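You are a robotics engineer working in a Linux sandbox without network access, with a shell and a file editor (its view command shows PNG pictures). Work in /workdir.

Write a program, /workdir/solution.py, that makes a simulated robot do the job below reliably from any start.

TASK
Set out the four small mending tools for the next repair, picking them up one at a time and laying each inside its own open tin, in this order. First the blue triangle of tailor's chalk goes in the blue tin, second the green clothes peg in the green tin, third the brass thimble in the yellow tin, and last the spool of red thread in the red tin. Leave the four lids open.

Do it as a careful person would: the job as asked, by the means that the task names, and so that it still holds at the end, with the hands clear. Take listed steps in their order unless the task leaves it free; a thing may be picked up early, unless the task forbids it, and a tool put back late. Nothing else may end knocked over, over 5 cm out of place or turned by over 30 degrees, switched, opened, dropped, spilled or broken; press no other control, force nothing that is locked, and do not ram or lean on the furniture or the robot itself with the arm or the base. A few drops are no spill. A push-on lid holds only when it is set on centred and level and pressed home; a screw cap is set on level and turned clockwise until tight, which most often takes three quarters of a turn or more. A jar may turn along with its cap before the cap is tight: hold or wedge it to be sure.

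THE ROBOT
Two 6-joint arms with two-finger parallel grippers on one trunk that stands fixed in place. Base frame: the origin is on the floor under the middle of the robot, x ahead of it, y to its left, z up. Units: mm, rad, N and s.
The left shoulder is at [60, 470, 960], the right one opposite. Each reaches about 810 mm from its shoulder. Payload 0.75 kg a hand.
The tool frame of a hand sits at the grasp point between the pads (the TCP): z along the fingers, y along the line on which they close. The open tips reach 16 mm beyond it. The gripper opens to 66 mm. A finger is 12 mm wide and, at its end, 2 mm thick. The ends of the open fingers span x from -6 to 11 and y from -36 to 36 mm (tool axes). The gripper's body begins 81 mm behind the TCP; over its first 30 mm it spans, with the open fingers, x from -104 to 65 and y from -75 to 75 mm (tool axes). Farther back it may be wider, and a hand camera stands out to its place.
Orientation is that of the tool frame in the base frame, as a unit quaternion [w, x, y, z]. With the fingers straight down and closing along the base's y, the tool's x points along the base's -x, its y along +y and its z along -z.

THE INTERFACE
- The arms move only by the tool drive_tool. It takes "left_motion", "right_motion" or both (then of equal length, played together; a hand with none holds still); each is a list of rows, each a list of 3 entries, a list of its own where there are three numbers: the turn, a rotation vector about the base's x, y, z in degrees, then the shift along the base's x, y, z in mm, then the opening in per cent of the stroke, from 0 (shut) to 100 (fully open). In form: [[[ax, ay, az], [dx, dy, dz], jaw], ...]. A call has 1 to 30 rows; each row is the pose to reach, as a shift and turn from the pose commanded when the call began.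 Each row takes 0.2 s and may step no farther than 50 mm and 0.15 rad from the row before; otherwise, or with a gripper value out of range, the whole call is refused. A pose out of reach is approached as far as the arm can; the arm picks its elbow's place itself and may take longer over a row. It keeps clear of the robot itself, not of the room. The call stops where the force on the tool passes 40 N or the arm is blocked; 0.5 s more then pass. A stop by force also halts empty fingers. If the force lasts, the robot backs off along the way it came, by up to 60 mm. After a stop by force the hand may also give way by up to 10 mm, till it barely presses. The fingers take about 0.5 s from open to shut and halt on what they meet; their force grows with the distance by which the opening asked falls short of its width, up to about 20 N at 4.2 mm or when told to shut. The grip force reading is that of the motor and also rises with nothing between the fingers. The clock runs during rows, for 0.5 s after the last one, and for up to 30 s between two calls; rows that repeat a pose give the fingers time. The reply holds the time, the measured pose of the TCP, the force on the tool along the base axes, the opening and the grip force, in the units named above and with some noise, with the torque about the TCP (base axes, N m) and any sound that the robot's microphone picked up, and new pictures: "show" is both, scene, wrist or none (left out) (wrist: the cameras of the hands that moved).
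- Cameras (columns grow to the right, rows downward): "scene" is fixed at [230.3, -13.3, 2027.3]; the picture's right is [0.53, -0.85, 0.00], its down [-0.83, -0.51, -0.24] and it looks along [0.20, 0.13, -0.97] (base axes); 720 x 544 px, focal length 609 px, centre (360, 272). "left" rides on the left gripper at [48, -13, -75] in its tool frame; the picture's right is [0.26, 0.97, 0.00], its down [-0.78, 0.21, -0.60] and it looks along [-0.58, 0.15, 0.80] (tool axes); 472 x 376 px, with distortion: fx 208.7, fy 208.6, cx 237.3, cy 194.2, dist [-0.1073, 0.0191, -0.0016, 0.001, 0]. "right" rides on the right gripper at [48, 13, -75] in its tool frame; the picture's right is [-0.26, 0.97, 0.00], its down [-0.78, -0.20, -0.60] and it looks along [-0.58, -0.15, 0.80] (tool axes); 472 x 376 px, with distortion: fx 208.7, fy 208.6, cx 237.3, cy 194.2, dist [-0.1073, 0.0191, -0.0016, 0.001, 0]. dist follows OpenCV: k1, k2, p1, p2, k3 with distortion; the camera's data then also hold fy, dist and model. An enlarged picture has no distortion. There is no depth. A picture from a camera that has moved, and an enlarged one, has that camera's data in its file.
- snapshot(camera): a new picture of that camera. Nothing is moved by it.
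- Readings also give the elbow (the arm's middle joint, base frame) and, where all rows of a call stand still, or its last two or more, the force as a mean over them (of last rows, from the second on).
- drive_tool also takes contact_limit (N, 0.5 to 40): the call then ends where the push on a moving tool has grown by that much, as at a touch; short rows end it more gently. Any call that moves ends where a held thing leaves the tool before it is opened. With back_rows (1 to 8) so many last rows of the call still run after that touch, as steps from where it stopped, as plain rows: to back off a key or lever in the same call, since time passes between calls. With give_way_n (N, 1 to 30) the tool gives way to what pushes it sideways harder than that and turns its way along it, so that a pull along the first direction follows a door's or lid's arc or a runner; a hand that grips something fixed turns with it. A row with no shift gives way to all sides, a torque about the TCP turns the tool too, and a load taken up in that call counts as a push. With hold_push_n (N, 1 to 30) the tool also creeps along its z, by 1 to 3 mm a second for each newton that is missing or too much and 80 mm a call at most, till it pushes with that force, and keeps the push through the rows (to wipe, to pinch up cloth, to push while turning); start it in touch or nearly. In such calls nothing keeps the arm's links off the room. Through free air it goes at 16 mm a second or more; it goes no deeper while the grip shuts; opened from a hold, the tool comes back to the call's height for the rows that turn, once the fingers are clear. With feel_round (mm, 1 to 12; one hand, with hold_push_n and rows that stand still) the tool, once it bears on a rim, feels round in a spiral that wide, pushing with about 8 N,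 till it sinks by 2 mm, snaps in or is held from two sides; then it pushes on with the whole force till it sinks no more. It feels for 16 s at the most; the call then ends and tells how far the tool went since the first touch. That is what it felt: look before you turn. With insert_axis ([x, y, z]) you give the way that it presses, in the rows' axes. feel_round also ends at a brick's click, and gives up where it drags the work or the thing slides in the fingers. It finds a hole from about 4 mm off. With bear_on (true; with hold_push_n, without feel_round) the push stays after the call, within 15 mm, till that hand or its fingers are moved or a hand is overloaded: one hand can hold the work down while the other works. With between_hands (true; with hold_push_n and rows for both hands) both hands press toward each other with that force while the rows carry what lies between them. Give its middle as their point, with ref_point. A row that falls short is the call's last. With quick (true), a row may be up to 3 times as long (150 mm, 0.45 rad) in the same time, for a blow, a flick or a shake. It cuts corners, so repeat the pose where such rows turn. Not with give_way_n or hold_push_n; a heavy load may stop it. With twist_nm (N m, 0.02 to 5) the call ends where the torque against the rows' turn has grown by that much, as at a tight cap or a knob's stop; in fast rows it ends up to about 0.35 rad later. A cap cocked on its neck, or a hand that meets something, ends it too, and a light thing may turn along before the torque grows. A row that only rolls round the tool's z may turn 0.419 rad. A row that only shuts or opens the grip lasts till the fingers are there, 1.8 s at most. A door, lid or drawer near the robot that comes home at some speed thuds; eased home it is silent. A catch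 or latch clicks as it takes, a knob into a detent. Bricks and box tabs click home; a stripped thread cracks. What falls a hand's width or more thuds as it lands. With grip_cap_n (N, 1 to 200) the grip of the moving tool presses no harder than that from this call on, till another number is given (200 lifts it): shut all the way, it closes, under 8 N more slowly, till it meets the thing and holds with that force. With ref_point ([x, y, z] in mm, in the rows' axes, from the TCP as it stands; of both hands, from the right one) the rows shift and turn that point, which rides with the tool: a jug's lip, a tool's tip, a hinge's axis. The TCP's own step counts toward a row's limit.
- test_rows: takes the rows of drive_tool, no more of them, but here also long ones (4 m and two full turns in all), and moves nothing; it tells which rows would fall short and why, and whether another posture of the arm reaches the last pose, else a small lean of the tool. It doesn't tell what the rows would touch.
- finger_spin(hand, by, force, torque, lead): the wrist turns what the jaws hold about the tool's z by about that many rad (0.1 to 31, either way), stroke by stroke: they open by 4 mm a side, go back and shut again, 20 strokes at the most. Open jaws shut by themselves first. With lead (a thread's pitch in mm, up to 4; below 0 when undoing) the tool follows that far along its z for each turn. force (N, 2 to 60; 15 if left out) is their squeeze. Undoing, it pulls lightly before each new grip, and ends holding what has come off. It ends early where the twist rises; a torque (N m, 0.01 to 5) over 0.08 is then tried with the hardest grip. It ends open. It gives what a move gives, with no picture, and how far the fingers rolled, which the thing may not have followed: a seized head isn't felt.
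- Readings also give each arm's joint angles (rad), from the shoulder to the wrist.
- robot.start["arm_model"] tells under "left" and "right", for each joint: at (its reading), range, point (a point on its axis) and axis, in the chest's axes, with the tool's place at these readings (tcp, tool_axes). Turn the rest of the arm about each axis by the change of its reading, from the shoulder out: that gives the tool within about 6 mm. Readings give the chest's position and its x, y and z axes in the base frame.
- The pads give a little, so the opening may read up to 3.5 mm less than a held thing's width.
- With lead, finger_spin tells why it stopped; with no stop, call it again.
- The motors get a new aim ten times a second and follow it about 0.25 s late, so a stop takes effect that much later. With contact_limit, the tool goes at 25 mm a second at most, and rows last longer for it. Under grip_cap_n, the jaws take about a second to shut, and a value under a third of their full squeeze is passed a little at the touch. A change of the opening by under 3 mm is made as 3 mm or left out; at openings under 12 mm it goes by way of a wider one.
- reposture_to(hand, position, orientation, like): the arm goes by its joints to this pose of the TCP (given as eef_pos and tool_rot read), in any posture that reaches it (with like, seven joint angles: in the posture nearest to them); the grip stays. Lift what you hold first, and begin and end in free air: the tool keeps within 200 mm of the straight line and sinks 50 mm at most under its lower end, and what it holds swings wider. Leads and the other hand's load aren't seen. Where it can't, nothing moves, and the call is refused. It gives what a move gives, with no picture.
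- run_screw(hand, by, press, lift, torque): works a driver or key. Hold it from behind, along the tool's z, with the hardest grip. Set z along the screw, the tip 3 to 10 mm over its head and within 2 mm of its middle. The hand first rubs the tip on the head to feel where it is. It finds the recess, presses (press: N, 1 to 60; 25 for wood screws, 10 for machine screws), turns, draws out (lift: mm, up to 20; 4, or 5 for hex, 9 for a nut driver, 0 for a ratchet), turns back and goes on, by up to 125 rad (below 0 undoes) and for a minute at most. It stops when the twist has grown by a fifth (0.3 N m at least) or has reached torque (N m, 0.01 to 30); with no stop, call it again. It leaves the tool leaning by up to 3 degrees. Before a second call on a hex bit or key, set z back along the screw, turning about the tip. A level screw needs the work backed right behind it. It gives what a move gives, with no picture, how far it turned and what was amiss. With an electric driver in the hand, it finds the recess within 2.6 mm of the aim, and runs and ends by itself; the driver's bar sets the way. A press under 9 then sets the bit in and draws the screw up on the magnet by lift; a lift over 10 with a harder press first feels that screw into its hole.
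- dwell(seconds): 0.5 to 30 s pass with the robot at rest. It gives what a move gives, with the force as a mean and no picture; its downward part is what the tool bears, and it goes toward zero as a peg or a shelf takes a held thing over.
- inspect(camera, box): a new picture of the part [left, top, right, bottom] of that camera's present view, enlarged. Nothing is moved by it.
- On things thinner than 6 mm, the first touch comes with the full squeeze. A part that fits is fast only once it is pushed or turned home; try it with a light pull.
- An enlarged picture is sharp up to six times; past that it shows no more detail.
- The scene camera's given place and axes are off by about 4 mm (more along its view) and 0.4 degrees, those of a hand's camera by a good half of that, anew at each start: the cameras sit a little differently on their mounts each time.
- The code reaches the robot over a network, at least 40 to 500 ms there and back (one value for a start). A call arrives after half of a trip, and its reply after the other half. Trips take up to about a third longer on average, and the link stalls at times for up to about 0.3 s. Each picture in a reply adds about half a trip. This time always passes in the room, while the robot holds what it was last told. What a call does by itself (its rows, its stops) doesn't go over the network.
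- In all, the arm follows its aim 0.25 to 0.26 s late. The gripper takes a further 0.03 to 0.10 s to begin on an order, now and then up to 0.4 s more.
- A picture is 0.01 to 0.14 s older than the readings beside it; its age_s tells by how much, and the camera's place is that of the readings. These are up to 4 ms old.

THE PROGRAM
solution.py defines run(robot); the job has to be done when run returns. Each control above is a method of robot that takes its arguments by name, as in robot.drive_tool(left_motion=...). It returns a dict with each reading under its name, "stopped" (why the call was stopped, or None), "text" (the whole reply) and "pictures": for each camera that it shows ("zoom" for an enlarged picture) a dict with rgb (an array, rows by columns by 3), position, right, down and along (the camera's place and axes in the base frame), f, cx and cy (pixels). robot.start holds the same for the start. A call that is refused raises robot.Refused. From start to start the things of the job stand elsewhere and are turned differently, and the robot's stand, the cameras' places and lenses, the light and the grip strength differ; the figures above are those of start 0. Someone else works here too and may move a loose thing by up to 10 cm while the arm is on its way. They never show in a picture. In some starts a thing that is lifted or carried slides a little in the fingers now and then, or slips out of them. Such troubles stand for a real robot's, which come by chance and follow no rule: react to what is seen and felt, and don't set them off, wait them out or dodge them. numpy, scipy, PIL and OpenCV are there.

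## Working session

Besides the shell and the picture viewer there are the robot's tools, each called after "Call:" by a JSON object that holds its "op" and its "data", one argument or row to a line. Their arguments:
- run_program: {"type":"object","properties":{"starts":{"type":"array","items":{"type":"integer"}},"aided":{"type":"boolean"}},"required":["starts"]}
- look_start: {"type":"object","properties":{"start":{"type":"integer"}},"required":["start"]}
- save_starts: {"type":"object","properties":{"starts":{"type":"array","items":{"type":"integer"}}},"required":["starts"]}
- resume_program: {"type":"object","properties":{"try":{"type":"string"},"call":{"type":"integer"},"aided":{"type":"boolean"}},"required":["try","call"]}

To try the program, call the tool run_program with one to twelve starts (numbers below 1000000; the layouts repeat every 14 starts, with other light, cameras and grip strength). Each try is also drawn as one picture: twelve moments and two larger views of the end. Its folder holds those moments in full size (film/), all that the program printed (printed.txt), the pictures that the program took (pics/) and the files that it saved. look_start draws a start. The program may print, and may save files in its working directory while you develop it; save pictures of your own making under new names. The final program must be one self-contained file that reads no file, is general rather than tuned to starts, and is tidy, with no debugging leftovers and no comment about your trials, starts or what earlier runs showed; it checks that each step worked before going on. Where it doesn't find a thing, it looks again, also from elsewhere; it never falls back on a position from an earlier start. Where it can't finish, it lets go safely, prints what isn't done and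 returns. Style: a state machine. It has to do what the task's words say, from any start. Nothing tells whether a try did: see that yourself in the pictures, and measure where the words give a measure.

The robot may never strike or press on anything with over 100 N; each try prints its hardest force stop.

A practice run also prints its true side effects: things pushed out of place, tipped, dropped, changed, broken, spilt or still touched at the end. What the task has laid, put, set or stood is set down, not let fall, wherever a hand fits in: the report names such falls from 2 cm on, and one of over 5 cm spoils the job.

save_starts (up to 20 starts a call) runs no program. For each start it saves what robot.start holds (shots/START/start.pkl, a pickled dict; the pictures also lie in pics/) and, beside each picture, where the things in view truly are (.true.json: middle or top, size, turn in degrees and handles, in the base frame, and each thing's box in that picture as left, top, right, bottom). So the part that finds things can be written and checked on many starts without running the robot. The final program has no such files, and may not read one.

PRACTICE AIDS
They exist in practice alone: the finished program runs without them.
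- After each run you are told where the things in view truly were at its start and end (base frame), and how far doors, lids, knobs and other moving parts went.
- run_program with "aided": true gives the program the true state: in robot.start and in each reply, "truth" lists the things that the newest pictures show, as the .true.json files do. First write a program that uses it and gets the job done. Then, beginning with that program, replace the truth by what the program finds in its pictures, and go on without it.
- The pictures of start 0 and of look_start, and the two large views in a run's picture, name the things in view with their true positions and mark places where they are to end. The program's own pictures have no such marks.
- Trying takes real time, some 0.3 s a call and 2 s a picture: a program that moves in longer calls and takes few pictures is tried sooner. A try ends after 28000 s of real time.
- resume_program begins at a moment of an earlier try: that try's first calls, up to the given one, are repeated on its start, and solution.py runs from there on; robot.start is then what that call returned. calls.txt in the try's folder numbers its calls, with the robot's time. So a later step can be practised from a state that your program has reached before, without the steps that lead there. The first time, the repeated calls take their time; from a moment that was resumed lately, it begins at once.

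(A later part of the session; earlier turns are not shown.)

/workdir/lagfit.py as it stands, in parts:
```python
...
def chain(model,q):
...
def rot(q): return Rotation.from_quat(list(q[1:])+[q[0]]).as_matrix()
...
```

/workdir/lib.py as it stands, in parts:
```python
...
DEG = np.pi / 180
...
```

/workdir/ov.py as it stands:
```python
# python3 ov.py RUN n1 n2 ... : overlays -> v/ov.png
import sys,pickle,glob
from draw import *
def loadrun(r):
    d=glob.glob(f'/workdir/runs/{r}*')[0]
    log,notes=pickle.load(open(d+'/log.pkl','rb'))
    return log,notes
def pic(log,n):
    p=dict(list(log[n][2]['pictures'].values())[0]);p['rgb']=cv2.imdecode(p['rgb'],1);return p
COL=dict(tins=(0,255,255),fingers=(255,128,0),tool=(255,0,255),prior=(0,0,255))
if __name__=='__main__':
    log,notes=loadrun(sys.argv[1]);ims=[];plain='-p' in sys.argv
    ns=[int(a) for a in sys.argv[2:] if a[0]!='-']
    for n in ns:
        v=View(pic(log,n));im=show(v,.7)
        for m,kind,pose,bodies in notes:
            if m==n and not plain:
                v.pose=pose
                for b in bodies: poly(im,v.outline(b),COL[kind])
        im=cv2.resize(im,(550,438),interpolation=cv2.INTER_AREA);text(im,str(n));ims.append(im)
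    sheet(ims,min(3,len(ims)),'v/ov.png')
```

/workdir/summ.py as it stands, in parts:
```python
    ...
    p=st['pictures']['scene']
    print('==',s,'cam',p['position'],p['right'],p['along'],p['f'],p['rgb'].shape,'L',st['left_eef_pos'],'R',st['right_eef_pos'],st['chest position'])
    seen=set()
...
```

View /workdir/v/lag.png

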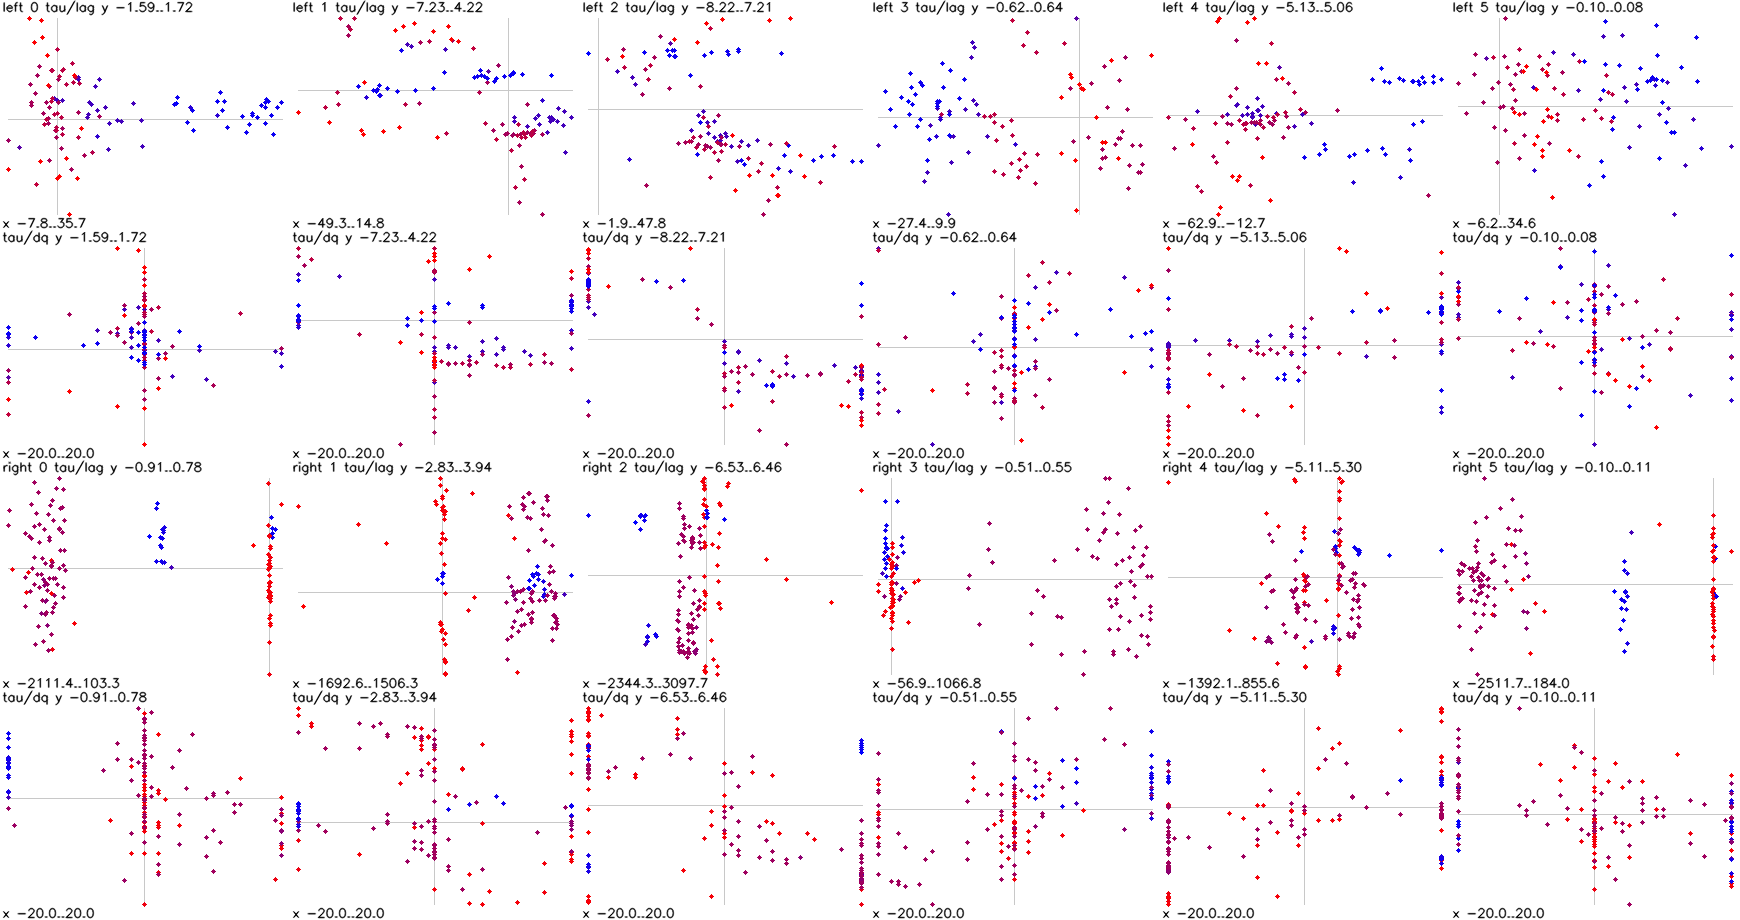

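```bash
cd /workdir && grep -n " r t" runs/006_start3/trace.txt | head -12 | cut -c1-180; python3 - <<'E'
from ov import *
log,_=loadrun('006')
k=0
for n,(name,kw,r) in enumerate(log):
    if 'right_motion' in kw:
        k+=1
        if k<9: print(n,r['right_joint angles'],r['right_eef_pos'],r['text'][:260].replace('\n',' | '))
E
awk '/locate brass/{c++} c==1' runs/006_start3/trace.txt | head -24 | cut -c1-200;  awk '/locate spool/{c++} c==1' runs/006_start3/trace.txt | head -50 | cut -c1-200
```

```text
2:  2 r t8 15 [0.6, -0.3, -0.1] [19.6, -438.5, -5.6] -> [278.2, -559.4, 1171.3] F [-9.3, 5.1, -10.6] o 66.0 
240:  144 r t183 19 [-1.3, 0.0, -0.3] [1.0, 503.6, -119.0] -> [285.6, -55.9, 1034.4] F [13.2, 23.3, 7.1] o 66.0 
246:  146 r t184 3 [0.0, 0.0, 0.0] [0.0, 0.0, 0.0] -> [285.3, -56.2, 1034.3] F [4.5, 7.5, -1.9] o 41.1 
247:  147 r t186 2 [0.0, -0.0, 0.0] [-0.0, -0.0, 20.0] -> [284.4, -57.9, 1058.3] F [-5.2, -9.3, -9.0] o 41.1 
248:  148 r t186 1 [-0.5, 0.2, 0.1] [0.9, 1.7, -4.0] -> [284.0, -57.6, 1060.2] F [-6.3, -16.0, -9.4] o 41.1 
249:  149 r t187 1 [-0.6, 0.3, -0.0] [1.3, 1.4, -5.9] -> [285.2, -57.1, 1060.9] F [-11.4, -19.8, -9.4] o 41.1 
250:  150 r t188 1 [-0.6, 0.5, 0.1] [0.1, 0.9, -6.6] -> [285.7, -55.5, 1056.0] F [-5.4, -9.6, -2.6] o 41.1 
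251:  151 r t190 5 [-0.3, 0.3, -0.1] [-0.4, -0.7, 48.3] -> [284.9, -55.9, 1101.4] F [-12.9, -24.7, -15.0] o 41.1 
253:  152 r t194 18 [5.4, -0.9, -1.0] [-5.2, -492.9, 69.8] -> [278.7, -546.7, 1174.4] F [-9.0, 4.8, -12.0] o 41.1 
261:  155 r t202 19 [-0.7, -0.4, -0.5] [-3.0, 502.1, -117.5] -> [278.8, -43.9, 1035.9] F [12.6, 22.4, 7.5] o 66.0 
262:  156 r t203 2 [2.5, -1.1, 0.2] [-3.1, -0.7, 21.0] -> [276.4, -44.0, 1053.8] F [1.3, 1.3, -8.1] o 66.0 
268:  158 r t205 3 [0.0, 0.0, 0.0] [0.0, 0.0, 0.0] -> [276.2, -43.8, 1058.8] F [11.6, 22.4, 8.4] o 41.1 
2 [-0.405, -0.335, 0.0, 1.538, 0.021, 1.95, -0.4] [278.2, -559.4, 1171.3] t: 7.5 | left_eef_pos: [277.4, 559.1, 1169.3] | left_tool_rot: [0.0, 0.0, 1.0, -0.012] | left_force: [-8.6, -2.8, -8.1] | left_moment: [-0.18, 0.15, -0.06] | left_opening: 66.0 | left_finger_force: 0.1 | left_joint angles: [-0.408, -0.339, 0.0, 1.546, 0.023, 1.944, -0.4] | le
144 [1.075, 0.443, 0.0, 1.033, -0.009, 1.714, 1.08] [285.6, -55.9, 1034.4] t: 182.6 | left_eef_pos: [290.0, 564.4, 1168.1] | left_tool_rot: [0.004, 0.009, 1.0, -0.003] | left_force: [8.9, 2.8, 7.5] | left_moment: [-0.1, 0.31, 0.01] | left_opening: 38.8 | left_finger_force: 0.0 | left_joint angles: [-0.394, -0.305, 0.0, 1.524, 0.007, 1.92, -0.41] | l
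146 [1.075, 0.438, 0.0, 1.04, -0.009, 1.707, 1.08] [285.3, -56.2, 1034.3] t: 184.4 | left_eef_pos: [289.9, 564.4, 1168.0] | left_tool_rot: [0.004, 0.009, 1.0, -0.003] | left_force: [7.0, 2.9, 6.8] | left_mean force: [7.99, 2.81, 6.69] | left_moment: [-0.07, 0.28, 0.01] | left_opening: 38.8 | left_finger_force: 0.0 | left_joint angles: [-0.394, -0.3
147 [1.077, 0.436, 0.0, 0.963, -0.009, 1.778, 1.08] [284.4, -57.9, 1058.3] t: 185.5 | left_eef_pos: [289.9, 564.4, 1168.0] | left_tool_rot: [0.004, 0.009, 1.0, -0.003] | left_force: [8.6, 2.2, 6.2] | left_moment: [-0.06, 0.24, -0.01] | left_opening: 38.8 | left_finger_force: 0.0 | left_joint angles: [-0.394, -0.307, 0.0, 1.525, 0.007, 1.92, -0.41]
148 [1.077, 0.436, 0.0, 0.956, -0.01, 1.782, 1.08] [284.0, -57.6, 1060.2] t: 186.3 | left_eef_pos: [289.8, 564.4, 1168.0] | left_tool_rot: [0.004, 0.009, 1.0, -0.002] | left_force: [6.6, 2.4, 6.1] | left_moment: [-0.1, 0.22, 0.0] | left_opening: 38.8 | left_finger_force: 0.1 | left_joint angles: [-0.394, -0.307, 0.0, 1.525, 0.007, 1.92, -0.41] | le
149 [1.077, 0.44, 0.0, 0.949, -0.012, 1.784, 1.08] [285.2, -57.1, 1060.9] t: 187.2 | left_eef_pos: [289.8, 564.3, 1168.0] | left_tool_rot: [0.004, 0.009, 1.0, -0.002] | left_force: [7.3, 2.6, 5.0] | left_moment: [-0.07, 0.23, 0.07] | left_opening: 38.8 | left_finger_force: 0.0 | left_joint angles: [-0.394, -0.307, 0.0, 1.525, 0.007, 1.92, -0.41] | 
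150 [1.077, 0.447, 0.0, 0.953, -0.012, 1.778, 1.077] [285.7, -55.5, 1056.0] t: 188.0 | left_eef_pos: [289.7, 564.3, 1168.0] | left_tool_rot: [0.004, 0.009, 1.0, -0.002] | left_force: [7.1, 2.2, 4.7] | left_moment: [-0.09, 0.21, 0.05] | left_opening: 38.8 | left_finger_force: 0.0 | left_joint angles: [-0.394, -0.307, 0.0, 1.525, 0.007, 1.92, -0.41] | 
151 [1.079, 0.529, 0.0, 0.66, -0.012, 2.002, 1.077] [284.9, -55.9, 1101.4] t: 189.6 | left_eef_pos: [289.6, 564.3, 1168.0] | left_tool_rot: [0.004, 0.009, 1.0, -0.002] | left_force: [6.6, 2.8, 4.1] | left_moment: [-0.08, 0.21, 0.02] | left_opening: 38.8 | left_finger_force: 0.0 | left_joint angles: [-0.394, -0.309, 0.0, 1.525, 0.007, 1.92, -0.41] | 
locate brass#0 (321.2 -55.9 920.8) y0 m0.94
plan 1.0 c32 [295.  21. -14.] 0.0 41.0 [444.1 -87.2 11.2 y172.5 l-24.7,-21.5]
plan -1.0 c8 [258.  19.  -0.] 0.0 41.0 [450.8 -63.0 -0.2 y178.6 l-0.5,-18.7]
== SURVEY -> APPROACH
  144 r t183 19 [-1.3, 0.0, -0.3] [1.0, 503.6, -119.0] -> [285.6, -55.9, 1034.4] F [13.2, 23.3, 7.1] o 66.0 
  145 snapshot {'camera': 'right'}
  align {'g': (19, np.float64(0.53)), 'y': (126, np.float64(0.98)), 'r': (48, np.float64(0.96))}
tins ['yellow', 'red'] err [3.5 -12.0 -4.6 | -2.6 0.2 1.2] sd [0.8 2.4 1.6 | 0.5 0.5 0.6] mount [0.  1.7 3.1] at [285.5 -68.7 1013.1 y0.8 l-5.2,0.9]
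!! sight_tool the tool is not where it was
!! approach the tool is not where it was
  146 r t184 3 [0.0, 0.0, 0.0] [0.0, 0.0, 0.0] -> [285.3, -56.2, 1034.3] F [4.5, 7.5, -1.9] o 41.1 
  147 r t186 2 [0.0, -0.0, 0.0] [-0.0, -0.0, 20.0] -> [284.4, -57.9, 1058.3] F [-5.2, -9.3, -9.0] o 41.1 
  148 r t186 1 [-0.5, 0.2, 0.1] [0.9, 1.7, -4.0] -> [284.0, -57.6, 1060.2] F [-6.3, -16.0, -9.4] o 41.1 
  149 r t187 1 [-0.6, 0.3, -0.0] [1.3, 1.4, -5.9] -> [285.2, -57.1, 1060.9] F [-11.4, -19.8, -9.4] o 41.1 
  150 r t188 1 [-0.6, 0.5, 0.1] [0.1, 0.9, -6.6] -> [285.7, -55.5, 1056.0] F [-5.4, -9.6, -2.6] o 41.1 
  151 r t190 5 [-0.3, 0.3, -0.1] [-0.4, -0.7, 48.3] -> [284.9, -55.9, 1101.4] F [-12.9, -24.7, -15.0] o 41.1 
== RECOVER -> SURVEY
  152 r t194 18 [5.4, -0.9, -1.0] [-5.2, -492.9, 69.8] -> [278.7, -546.7, 1174.4] F [-9.0, 4.8, -12.0] o 41.1 
  153 snapshot {'camera': 'scene'}
level 920.8324095418814 {'b': (430.7, 252.1, np.float64(-0.3)), 'g': (430.9, 92.8, np.float64(0.0)), 'y': (430.6, -66.7, np.float64(-0.2)), 'r': (430.1, -226.8, np.float64(-0.3))}
  154 inspect {'camera': 'scene', 'box': [231, 207, 353, 300]}
locate spool#0 (320.6 -185.7 920.8) y0 m0.97
plan 1.0 c338 [175.  36.  20.] 0.0 50.0 [423.4 -191.1 32.3 y127.1 l-42.3,-36.5]
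plan -1.0 c2 [279.  13.  -0.] 0.0 50.0 [438.4 -229.3 -0.0 y177.8 l-0.5,-12.7]
== SURVEY -> APPROACH
  217 r t312 15 [-0.6, -0.1, -0.3] [-1.4, 372.3, -114.5] -> [278.1, -174.6, 1057.8] F [6.7, 6.8, 6.1] o 66.0 
  218 snapshot {'camera': 'right'}
  align {'y': (59, np.float64(0.88)), 'r': (144, np.float64(0.99))}
tins ['yellow', 'red'] err [2.5 -13.1 -5.8 | -2.4 0.2 1.6] sd [0.7 1.6 1.6 | 0.3 0.4 0.4] mount [0. 2. 3.] at [277.4 -187.2 1034.7 y-0.2 l-1.1,0.8]
tool True spool#0 (327.0 -187.3 920.8) y0 m0.73 miss [ 6.4 -1.7  0. ] err [2.1 -13.0 -5.7 | -2.4 0.2 1.6]
sight spool#0 (327.1 -187.3 920.8) y0 m0.73 in hand [-47.3   2.2  93.7]
  219 r t317 20 [-8.9, -10.1, 134.8] [27.9, 1.5, -18.3] -> [304.4, -174.3, 1035.9] F [5.7, 8.3, 5.9] o 50.0 
  220 r t319 8 [-9.5, -7.0, 53.0] [12.4, -2.8, -7.9] -> [317.6, -177.7, 1026.1] F [7.1, 10.8, 5.1] o 50.0 
  221 snapshot {'camera': 'right'}
  align {'y': (38, np.float64(0.95)), 'r': (43, np.float64(0.95))}
tins ['yellow', 'red'] err [0.0 -10.4 -3.9 | -2.2 0.7 1.7] sd [0.6 1.4 1.4 | 0.9 0.4 0.2] mount [0. 2. 3.] at [324.2 -189.9 1006.5 y189.2 l-0.4,-10.1]
tool True spool#0 (320.1 -186.4 920.8) y0 m0.96 miss [-0.5 -0.8  0. ] err [0.1 -10.3 -4.0 | -2.2 0.7 1.7]
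sight spool#0 (320.2 -186.3 920.8) y0 m0.96 in hand [-13.7  -7.   64. ]
  222 r t321 2 [2.4, -2.5, 0.3] [-4.7, 2.7, -12.3] -> [312.9, -174.7, 1010.0] F [11.4, 12.7, 3.8] o 50.0 
  223 r t322 2 [0.3, -0.3, -0.4] [0.5, -2.8, -12.0] -> [311.6, -177.8, 997.1] F [9.3, 13.7, 3.0] o 50.0 
  224 r t323 1 [0.2, -0.1, -0.1] [1.8, 0.3, -2.0] -> [312.7, -177.9, 996.6] F [6.3, 10.7, 2.3] o 50.0 
  225 r t324 1 [-0.3, 0.1, 0.2] [0.7, 0.4, -2.0] -> [313.5, -177.5, 995.8] F [8.3, 12.0, 2.9] o 50.0 
== APPROACH -> GRIP
  226 snapshot {'camera': 'right'}
  align {'y': (30, np.float64(0.93)), 'r': (20, np.float64(1.0))}
tins ['yellow', 'red'] err [-0.3 -10.1 -4.2 | -2.3 0.6 1.8] sd [0.7 1.6 1.2 | 0.9 0.5 0.3] mount [0. 2. 3.] at [320.6 -188.7 976.6 y189.4 l2.4,-13.1]
tool True spool#0 (319.9 -186.4 920.8) y0 m0.96 miss [-0.8 -0.7  0. ] err [-0.2 -9.9 -4.4 | -2.4 0.6 1.8]
sight spool#0 (320.0 -186.2 920.8) y0 m0.97 in hand [-8.6 -2.2 34.5]
  227 r t325 1 [-0.0, 0.1, -0.0] [-0.1, 0.5, -8.0] -> [314.0, -176.8, 993.8] F [4.3, 7.7, 4.9] o 50.0 
!! grip the hand met something on its way down
  228 r t326 3 [0.0, 0.0, 0.0] [0.0, 0.0, 0.0] -> [313.9, -176.9, 993.6] F [3.6, 6.0, 4.5] o 50.0 
  229 r t327 2 [-0.0, 0.0, 0.0] [0.0, 0.0, 20.0] -> [313.2, -178.2, 1003.9] F [-0.1, -1.8, -8.0] o 50.0 
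  230 r t328 1 [0.9, -0.5, 0.1] [0.7, 1.3, 9.7] -> [314.5, -175.9, 1011.3] F [1.3, 1.0, -9.3] o 50.0 
  231 r t330 5 [0.4, -0.3, 0.3] [-0.6, -1.0, 52.3] -> [314.8, -176.0, 1064.5] F [-0.1, 1.7, -8.7] o 50.0 
== RECOVER -> SURVEY
  232 r t334 20 [14.4, 15.6, -122.7] [-19.0, -242.0, 96.2] -> [301.7, -417.5, 1173.9] F [10.8, 3.5, 6.9] o 50.0 
  233 r t337 9 [0.8, 2.7, -65.6] [-12.6, -132.9, 10.3] -> [281.6, -551.0, 1186.6] F [-6.8, 3.6, -9.7] o 50.0 
  234 snapshot {'camera': 'scene'}
level 920.8324095418814 {'b': (430.7, 252.1, np.float64(-0.3)), 'g': (430.9, 92.9, np.float64(0.0)), 'y': (430.6, -66.7, np.float64(-0.2)), 'r': (430.1, -226.8, np.float64(-0.3))}
  235 inspect {'camera': 'scene', 'box': [214, 140, 334, 230]}
```

```bash
cd /workdir && cat > lag3.py <<'E'
import sys
from ov import loadrun
from lagfit import chain,rot
from lib import *
np.set_printoptions(linewidth=220,suppress=True)
log,_=loadrun(sys.argv[1]);st=log[0][2];h=sys.argv[2];a,b=int(sys.argv[3]),int(sys.argv[4])
m=st['arm_model'][h];p=np.array(st[h+'_eef_pos']);R=rot(st[h+'_tool_rot']);q0=np.array(st[h+'_joint angles']);t0=0
for n,(name,kw,r) in enumerate(log):
    if h+'_motion' not in kw: continue
    row=kw[h+'_motion'][-1];p=p+row[1];R=Rotation.from_rotvec(np.radians(row[0])).as_matrix()@R
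    q=np.array(r[h+'_joint angles']);J=np.delete(chain(m,q)[1],2,1)
    e=np.r_[p-r[h+'_eef_pos'],Rotation.from_matrix(R@rot(r[h+'_tool_rot']).T).as_rotvec()]
    lag=np.linalg.solve(J,e)
    for _ in range(2): lag=np.linalg.solve(np.delete(chain(m,q+np.insert(lag,2,0)/2)[1],2,1),e)
    if a<=n<=b: print('%3d %4.1f'%(n,r['t']-t0),len(kw[h+'_motion']),'d%6.1f%6.1f%6.1f'%tuple(row[1]),' e%6.1f%6.1f%6.1f'%tuple(e[:3]),'|%5.1f%5.1f%5.1f'%tuple(e[3:]/DEG),' dq'+'%5.0f'*6%tuple(np.delete(q-q0,2)*1000),' lag'+'%4.0f'*6%tuple(lag*1000),' F'+'%4.0f'*3%tuple(r[h+'_force']))
    q0=q;t0=r['t']
E
python3 lag3.py 006 left 0 112
```

```text
  1  3.9 16 d  14.7 448.9  -4.4  e   6.5   2.5  -1.9 |  1.5 -0.3  0.1  dq-1447 -684  839   24 -156-1440  lag  19  10  -2 -23 -24  13  F  -9  -5 -11
  5 13.0 13 d -24.1-303.2-116.2  e   2.1  -2.5  -4.0 |  0.1 -0.6 -0.1  dq 1230  120  278  -36 -392 1225  lag   6   8   6  -9 -19   5  F   8  -7   7
  7  5.0 20 d  28.8  -1.5 -23.0  e   3.0  -3.3  -7.6 | -0.2 -1.2 -0.8  dq   44   56   19 -170  -89-2279  lag   8   6  21 -15 -43   5  F   1  -1   7
  8  0.9 1 d   1.5   0.3  -1.2  e   3.4  -3.8  -7.8 | -0.2 -1.4 -0.7  dq    0    2    2   -6   -2 -116  lag  10   7  21 -18 -46   8  F  -1   1   5
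 10  1.4 2 d   1.1  -0.3 -12.2  e   1.9  -2.8  -8.2 | -0.5 -1.5 -0.2  dq   19    7   38  -39  -51   34  lag  10   1  29 -17 -49  21  F   2  -2   8
 11  1.0 2 d   0.6  -0.8 -12.1  e   2.2  -2.3  -8.5 | -0.3 -1.3 -0.5  dq    9    5   39  -12  -49   33  lag   8   4  27 -18 -47  15  F   3  -1   9
 12  1.1 2 d   0.2   0.5 -12.0  e   2.1  -2.5  -9.1 | -0.5 -1.1 -0.2  dq    0    9   28   -5  -35    2  lag   6   7  26 -14 -48  18  F  -0  -3   8
 13  1.0 2 d  -0.1  -0.3 -12.0  e   2.2  -2.8  -9.1 | -0.6 -1.0  0.2  dq   -2   10   29    0  -40    5  lag   5  10  23 -12 -47  25  F   0  -2   7
 14  1.0 2 d   0.0  -0.3 -12.0  e   2.5  -2.6  -9.1 | -0.4 -1.2  0.2  dq   -3   13   28    3  -38   14  lag   7  11  22 -17 -47  28  F   0  -3   8
 15  1.0 2 d   0.3   0.1 -12.0  e   2.5  -2.6  -8.9 | -0.1 -1.6  0.0  dq   -4   14   28    0  -40    7  lag  12  13  22 -27 -46  35  F   1  -2   8
 16  0.8 1 d  -0.1   0.0  -4.9  e   0.8  -3.3  -8.8 | -0.3 -1.3 -0.5  dq    4   10    9  -17  -16   21  lag  14  10  23 -21 -47  25  F   2  -0   7
 18  1.1 1 d  -3.2   0.5   0.0  e   0.6  -3.1  -6.3 | -0.7 -1.5 -0.6  dq    8    0   10   -2   -2    8  lag  13   1  24 -21 -47  24  F   3  -4   7
 19  0.9 1 d   1.5  -1.2  -8.0  e   2.2  -3.0  -8.6 | -0.6 -1.2 -0.6  dq    2    2   16    0  -31   -5  lag   6  10  22 -17 -52  15  F   1  -2   7
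 20  0.8 1 d   1.6   0.1  -2.5  e   3.2  -2.3  -8.9 | -0.6 -1.0 -0.5  dq    0    7    2    0   -5   -2  lag   1  13  20 -14 -50  11  F  -1  -1   6
 21  0.9 1 d   0.4   0.3  -2.5  e   3.4  -2.0  -8.7 | -0.5 -0.9 -0.3  dq   -2    3    5    0  -11    0  lag  -0  15  17 -14 -46  12  F  -1  -2   6
 22  0.8 1 d   0.6   0.6  -2.5  e   3.8  -2.3  -8.0 | -0.8 -1.2 -0.0  dq   -7    9    0    3   -2   -8  lag   0  12  18 -15 -50  19  F  -2   0   4
 23  0.8 1 d   0.5  -0.1  -2.5  e   3.0  -2.0 -10.2 | -0.7 -1.3  0.1  dq   -1    0    2    0   -7    1  lag   3  13  25 -20 -57  29  F   0  -4  14
 24  0.8 1 d   0.0   0.0   2.7  e   3.0  -2.0  -7.5 | -0.7 -1.3  0.1  dq    0    0    0    0    0    0  lag   3   9  20 -19 -48  26  F  -2  -1   9
 26  1.7 3 d   0.0   0.0   0.0  e   2.7  -2.2  -7.5 | -0.5 -1.3 -0.1  dq   -2    0    0    0    0    2  lag   5  10  19 -19 -46  23  F  -4   3   6
 27  1.1 2 d  -0.0   0.0  17.0  e   4.6  -5.5   4.1 | -2.0 -2.3 -0.1  dq    0    0  -20    6   49  -12  lag   5 -15   3 -15 -38  19  F  -3   2  -9
 28  1.2 2 d   1.9  -3.3  11.6  e   4.2  -4.8   6.0 | -2.3 -2.5 -0.1  dq    0  -14  -19    3    9   -4  lag   5 -23   7 -15 -40  18  F   0  -0 -10
 29  2.2 8 d  -0.4   0.7  61.2  e   3.0  -3.8   6.5 | -2.2 -2.6  0.1  dq   -2  -59 -148   16  192  -54  lag   8 -24   6 -14 -37  20  F  -0  -0 -10
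 30  2.0 6 d  37.8   6.8  14.1  e   4.6  -2.3  -1.9 | -1.4 -1.3 -0.4  dq  -82   47 -121  -21   40 -727  lag  -6  -5  13  -0 -42  -2  F -10  10  -8
 32  1.8 4 d 100.0   1.1  -7.9  e   6.7  -2.6  -1.7 | -1.6 -1.6 -0.3  dq -195  232 -258   42  -38 -222  lag  -8  -2  11   6 -50  -4  F -14   9  -5
 34  1.3 2 d   2.1   1.0 -12.0  e   2.3  -1.3  -7.5 | -1.0 -0.9 -0.4  dq  -11    5   14    3  -44  -11  lag  -4  -4  31   6 -51  -1  F   2  -3   7
 35  0.9 1 d  -2.7  -1.1  -9.2  e   1.9  -4.1  -6.2 | -1.1 -0.7 -0.5  dq    2    5   26   -3  -14    7  lag   1   1  20   8 -44   1  F   3  -2   8
 37  1.0 1 d  -1.2  -0.0 -10.0  e   2.5  -3.6  -6.1 | -1.2 -0.8 -0.5  dq    3    2   33   -2  -31   11  lag  -1   1  20   9 -46  -2  F   3  -2   8
 38  0.9 1 d   2.5  -2.2 -10.0  e   3.8  -3.5  -5.6 | -1.1 -1.0  0.0  dq    0   16   14    5  -28    2  lag  -1   4  15   3 -44   7  F   2  -3   7
 39  0.8 1 d   2.2   0.2 -10.0  e   3.2  -1.8  -5.8 | -0.9 -1.2 -0.4  dq    0   17    9   -3  -25   22  lag  -2  -0  22  -1 -49   2  F   3  -2   7
 40  0.8 1 d   0.4   1.9 -10.0  e   2.8  -0.9  -5.3 | -0.9 -1.1 -0.3  dq   -3    7   26   -2  -34    2  lag  -3  -1  22  -1 -46   1  F   2  -3   6
 41  0.9 1 d   0.6   1.2  -8.4  e   2.3  -2.0  -5.6 | -1.0 -1.1 -0.2  dq   -5    5   20   -2  -27    0  lag  -2  -1  22   1 -47   4  F   2  -2   7
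 42  0.8 1 d   2.0  -0.2  -8.0  e   3.0  -2.1  -6.4 | -1.2 -0.9 -0.1  dq   -4   11   12   -1  -21    4  lag  -4   3  19   5 -48   2  F   3  -2   7
 43  0.8 1 d   0.8  -0.1  -2.0  e   3.0  -2.3  -6.3 | -1.1 -0.7 -0.1  dq   -2    3    2    3   -8    1  lag  -4   5  16   7 -43  -0  F   2  -2   7
 44  0.9 1 d   0.0  -0.1  -2.5  e   3.1  -2.8  -6.9 | -1.2 -0.8 -0.2  dq   -1    2    1    0   -2    0  lag  -4   6  17   7 -47   0  F   2  -2   7
 45  1.0 1 d   0.1  -0.6  -2.5  e   3.4  -3.4  -8.1 | -1.3 -0.9 -0.3  dq    0    2    4    0   -4    0  lag  -3   8  18   7 -52   1  F   2  -4   7
 46  0.8 1 d   0.4  -0.6  -2.5  e   3.3  -3.8  -7.2 | -1.3 -1.1 -0.2  dq    0    5    3    0   -7    0  lag  -1   6  18   5 -53   4  F   1  -2   7
 47  0.9 1 d  -0.1  -0.4  -2.5  e   2.6  -3.6  -7.8 | -1.3 -1.2 -0.4  dq    0    5    0    0   -5    6  lag  -0   3  26   3 -60   3  F   2  -1   8
 48  0.8 1 d  -0.7   0.2  -2.5  e   1.4  -3.2  -9.3 | -1.3 -1.0 -0.5  dq    1    0    5   -3   -9    1  lag   0   2  31   4 -62   3  F   7  -6  16
 49  0.8 1 d  -1.2   0.4  -2.5  e   0.0  -2.8 -11.6 | -1.0 -0.4 -0.5  dq    0   -5    9   -2  -12    0  lag   0   8  30   7 -55  -0  F   9  -6  18
 50  0.8 1 d  -0.0  -0.0   4.3  e   0.1  -2.7  -7.3 | -1.0 -0.4 -0.5  dq    0    0    0    0   -1    0  lag  -0   3  22   8 -42  -4  F   2  -0   9
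 51  2.3 3 d   0.0   0.0   0.0  e  -0.5  -3.6  -7.9 | -0.9 -0.4 -0.4  dq   -3   -2    0    3    0   -5  lag   3   4  22   6 -41   3  F  -0   0   2
 52  0.9 1 d  -0.0   0.0   8.0  e   1.6  -4.7   0.1 | -1.3 -1.0 -0.7  dq    0    0   -2    0   13    2  lag   2  -5   8   8 -32  -6  F  -2   4  -2
 53  0.8 1 d   2.1  -1.1   8.0  e   4.5  -5.4   5.0 | -1.9 -2.0 -0.7  dq    2    0  -12    6   20   -9  lag   1 -13   4   6 -41  -5  F  -8   6  -8
 54  0.8 1 d   2.9  -0.7   4.9  e   5.2  -4.7   6.9 | -2.2 -2.6 -0.4  dq    0    0   -8   -2    1   -5  lag  -1 -21  10   3 -50   1  F  -6   5  -7
 55  2.7 10 d  -1.5  -0.4  67.0  e   1.0  -4.4  14.5 | -2.4 -3.0 -0.6  dq   10  -47 -133  -16  158    9  lag   4 -38   8   4 -38   2  F  -1   2 -10
 56  0.8 1 d  -4.2   0.3   7.5  e   0.3  -4.7  13.1 | -2.4 -3.0 -0.4  dq    4  -19   -4    0   13   -4  lag   7 -37  13   2 -41   9  F   2  -1  -8
 58  4.9 20 d -98.5 199.8 139.9  e  -3.8  -1.8  -1.0 |  0.9 -1.6  0.4  dq -524 -335 -150  161  617 1457  lag  21 -30  35 -19 -29  23  F  15  -1  11
 59  2.2 8 d -51.7 103.0  10.1  e  -5.1  -2.8  -1.8 |  1.3 -0.5  0.7  dq -431  -77   35   17   64  594  lag  19 -30  34 -19 -19  23  F   9   2   6
 63  7.9 19 d -27.7-471.8-128.8  e  -0.3   0.4   6.4 | -1.5 -0.5 -0.0  dq 1463  548 -192   -3 -326 1494  lag  -1 -21   9   3 -15  -1  F  11 -21   8
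 65  5.1 20 d  40.1   0.8 -15.4  e   3.2  -3.6  -1.8 | -1.1 -1.8 -0.6  dq  -32    5   25 -103  -84-2363  lag   6  -7  19 -19 -43   2  F  -3   7  -0
 66  1.8 6 d  12.7   2.7  -4.8  e   0.7  -2.3  -5.9 | -1.3 -1.1 -0.8  dq    0    4    8  -72  -38 -693  lag   3 -15  43  -6 -58   2  F   3  -4   8
 67  1.0 2 d   0.8  -3.0 -12.7  e  -0.4  -0.7   8.0 | -3.0 -1.8 -0.5  dq    2    0   91   -7 -117    0  lag   3 -43  40  -6 -57   9  F  10 -18   6
 68  1.0 2 d  -1.1   1.7  13.9  e   0.4  -0.6  10.2 | -2.9 -1.9 -0.0  dq    0  -31    7    4   -7    0  lag   3 -40  29  -8 -48  14  F   9 -17   4
 70  1.4 2 d  -2.1   1.2 -12.2  e   0.7  -1.9   9.2 | -3.1 -2.1 -0.7  dq   14  -11   58  -28  -42   40  lag   3 -40  32 -10 -57   7  F  11 -19   6
 71  1.0 2 d   1.5  -3.5 -12.0  e   1.2  -2.7   3.1 | -2.3 -1.6 -0.7  dq    0   -2   22   -2  -40    0  lag   2 -24  30  -9 -54   6  F   6 -13   4
 72  1.0 2 d   0.5  -0.8 -11.9  e   1.8  -3.4  -3.3 | -1.4 -1.0 -0.3  dq    0    0   18    0  -23    0  lag   1  -5  22  -7 -47   9  F   3  -7   6
 73  1.1 2 d   0.6  -0.8 -11.9  e   2.2  -3.2  -6.1 | -1.0 -0.8 -0.1  dq    0   16    9    0  -11    5  lag   1   2  20  -8 -43  12  F   0   0   5
 74  1.0 2 d   0.3   0.2 -12.0  e   2.7  -3.2  -7.6 | -1.0 -1.0 -0.2  dq    0   11   19    0  -20   11  lag   1   4  23 -11 -49  13  F   0  -4   7
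 75  1.1 2 d   0.5   0.0 -12.0  e   2.4  -3.7  -6.7 | -1.2 -0.9 -0.5  dq    0   10   29   -7  -37   12  lag   1   3  22  -9 -50   8  F   1  -3   7
 76  0.9 1 d  -0.3  -0.5 -11.0  e   2.3  -3.8  -5.7 | -1.3 -0.8 -0.7  dq    0    9   27   -2  -37   10  lag   0   2  19  -7 -49   3  F   2  -5   7
 78  1.1 1 d  -0.4   1.5  -8.0  e   2.8  -3.1  -6.6 | -1.0 -0.8 -0.4  dq    0    0   24   -2  -28    0  lag  -1   5  18  -9 -45   7  F   1  -5   7
 79  0.8 1 d   1.6  -0.7  -6.0  e   3.0  -2.9  -5.6 | -1.1 -0.9 -0.2  dq   -4   14    2    0  -10    0  lag  -1   4  17 -11 -45  12  F   0  -2   7
 80  0.9 1 d   0.1   0.1  -2.5  e   3.5  -3.2  -6.1 | -1.2 -1.0  0.1  dq    0    1    7    0   -7    0  lag  -1   5  16 -13 -46  17  F   0  -4   6
 81  0.9 1 d   0.5  -0.2  -2.5  e   3.2  -3.8  -6.0 | -1.4 -1.1 -0.1  dq    0    6    0   -3   -2   11  lag  -1   3  19 -12 -51  15  F  -2   2   7
 82  0.8 1 d  -0.3  -0.5  -2.5  e   2.7  -3.9  -8.4 | -1.6 -1.1 -0.3  dq    0    0    0    0   -3    0  lag   0   4  27 -12 -63  17  F  -2  -3  12
 83  0.9 1 d  -0.0   0.0   2.9  e   2.7  -3.8  -5.5 | -1.5 -1.1 -0.1  dq    0    0    0    0    0    0  lag   0   1  20 -12 -52  16  F   2  -5  12
 85  1.7 3 d   0.0   0.0   0.0  e   2.0  -3.3  -5.4 | -1.4 -1.0 -0.1  dq    0    0    2   -2   -6    0  lag   1   1  21 -10 -49  16  F   0  -5   9
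 86  1.1 2 d   0.0   0.0  20.0  e   3.8  -6.7   8.8 | -2.9 -1.6 -0.2  dq    0    0  -21    5   49  -12  lag  -0 -19   2  -6 -40   9  F  -4   7  -7
 87  1.0 2 d   1.8  -3.4  14.2  e   3.7  -6.0  16.2 | -3.7 -2.1 -0.3  dq    0    0  -23    4    9   -6  lag  -0 -36   5  -7 -41   7  F  -1   2 -10
 88  0.9 1 d  -0.1   0.7   7.4  e   3.9  -4.6  15.4 | -3.5 -2.1 -0.3  dq    0  -18   -4    2    2   -1  lag  -2 -37   9  -8 -43   6  F  -0   0  -8
 89  2.2 8 d   0.2   1.4  55.7  e   2.2  -2.3  16.1 | -3.4 -1.8 -0.4  dq    0  -26 -146    8  166  -46  lag  -2 -40   9  -2 -39   1  F  -1   2 -10
 90  1.3 2 d  27.2  13.1  12.1  e   4.7  -2.0  -1.3 | -1.2 -1.3 -0.6  dq  -50   35 -147  -24  143 -169  lag  -3  -8  20  -9 -44  -1  F -10  17 -10
 91  1.1 2 d   2.6   0.3 -17.4  e   3.5  -2.5  -8.2 | -0.8 -1.0 -0.8  dq    1   24    0  -19    5    0  lag  -1  -3  34  -8 -54   2  F   2  -3   8
 93  1.9 4 d  98.9   0.7  -1.7  e   5.3  -3.3   1.1 | -2.3 -1.2 -0.2  dq -181  161 -214   45  -75 -203  lag  -8 -12  20  10 -53   4  F -16  17  -8
 94  0.8 1 d   3.0  -2.9   9.3  e   3.1  -3.1   1.3 | -1.8 -1.2 -0.1  dq  -11    5  -39   18    5   -1  lag  -3 -13  22   4 -47   6  F -17  18 -10
 96  1.1 1 d  -3.2   3.7  -0.0  e   0.8  -0.6   7.2 | -2.2 -1.6 -0.2  dq    0    0   18    1   -9    3  lag  -2 -34  37   4 -50   6  F  11 -14   8
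 97  0.8 1 d   0.0   0.2  -6.6  e   1.7  -1.1  11.4 | -2.6 -1.8 -0.0  dq    0    0   34    0  -26    5  lag  -4 -35  25   5 -44   6  F  15 -18   8
 99  1.1 1 d  -1.4   1.9 -10.1  e   1.4  -1.0  17.0 | -3.2 -2.5 -0.3  dq   -1   -5   62    0  -49    7  lag  -3 -49  32   2 -54   6  F  17 -21   5
100  0.8 1 d   0.6  -1.8  -9.9  e   2.2  -0.7  13.2 | -2.9 -2.2 -0.1  dq   -4   -2   22   16  -29    2  lag  -4 -42  33   3 -53   5  F  16 -20   6
101  1.0 1 d   0.7   0.3 -10.0  e   2.2  -1.6  11.6 | -2.4 -2.1 -0.1  dq   -3   -2   30    2  -32    4  lag  -1 -34  24  -2 -45   7  F   6  -8  -1
102  1.0 1 d   0.0  -1.0 -10.0  e   0.9  -4.0   6.2 | -2.2 -1.8 -0.3  dq    0    0   17  -12  -17    8  lag   3 -26  27  -1 -51  10  F  12 -13   6
103  0.8 1 d  -1.4  -2.4 -10.0  e  -0.0  -4.2  -1.3 | -1.8 -1.3 -0.6  dq    3    0    7    1  -14    9  lag   4 -17  37  -0 -58   8  F   6  -6   6
104  1.1 2 d  -0.0   0.0  20.0  e   1.8  -5.5   8.8 | -2.3 -1.9 -0.6  dq    0    0  -35    4   49  -10  lag   3 -22  14   1 -45   2  F  -9  11  -9
105  0.8 1 d   1.8  -1.3  10.1  e   3.2  -5.6  13.3 | -2.7 -2.3 -0.5  dq    2    0  -17    0   12   -7  lag   2 -25   4   0 -42   3  F  -5   6  -7
106  0.8 1 d   1.4  -0.1   4.5  e   2.6  -3.4  10.0 | -2.4 -2.1 -0.3  dq    0    0  -24    0    9    0  lag   0 -26  18  -1 -46   5  F  -9  11  -9
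107  0.8 1 d  -0.6   2.2  -3.3  e   2.0  -1.1   7.0 | -2.0 -1.8 -0.1  dq    0    0    1    0   -2    0  lag  -2 -29  31  -2 -50   8  F  11 -14   7
108  1.5 4 d  -0.6   2.3  47.0  e   2.1  -2.5   1.0 | -1.4 -1.4 -0.4  dq   -4   -1 -174    5  167  -35  lag   0 -18  31  -1 -48   4  F -16  18 -12
109  0.9 1 d   0.1  -1.4  -6.0  e   1.9  -3.9  -2.0 | -1.4 -1.3 -0.4  dq    0    8   -5    0    6   -6  lag   2 -14  35   0 -54   7  F -16  19 -12
110  4.7 20 d-114.5 307.5 107.7  e  -6.6  -1.9   0.1 |  0.7 -1.5  0.6  dq -610 -694  541  192  349 1391  lag  25 -33  33 -19 -20  30  F  14  -3  10
111  2.6 9 d -41.2 152.1  10.9  e  -2.7  -2.9   1.6 |  1.3 -1.1  0.4  dq -603  -89   50   14   56  533  lag  19 -25  17 -16 -16  21  F   0  -2 -11
```

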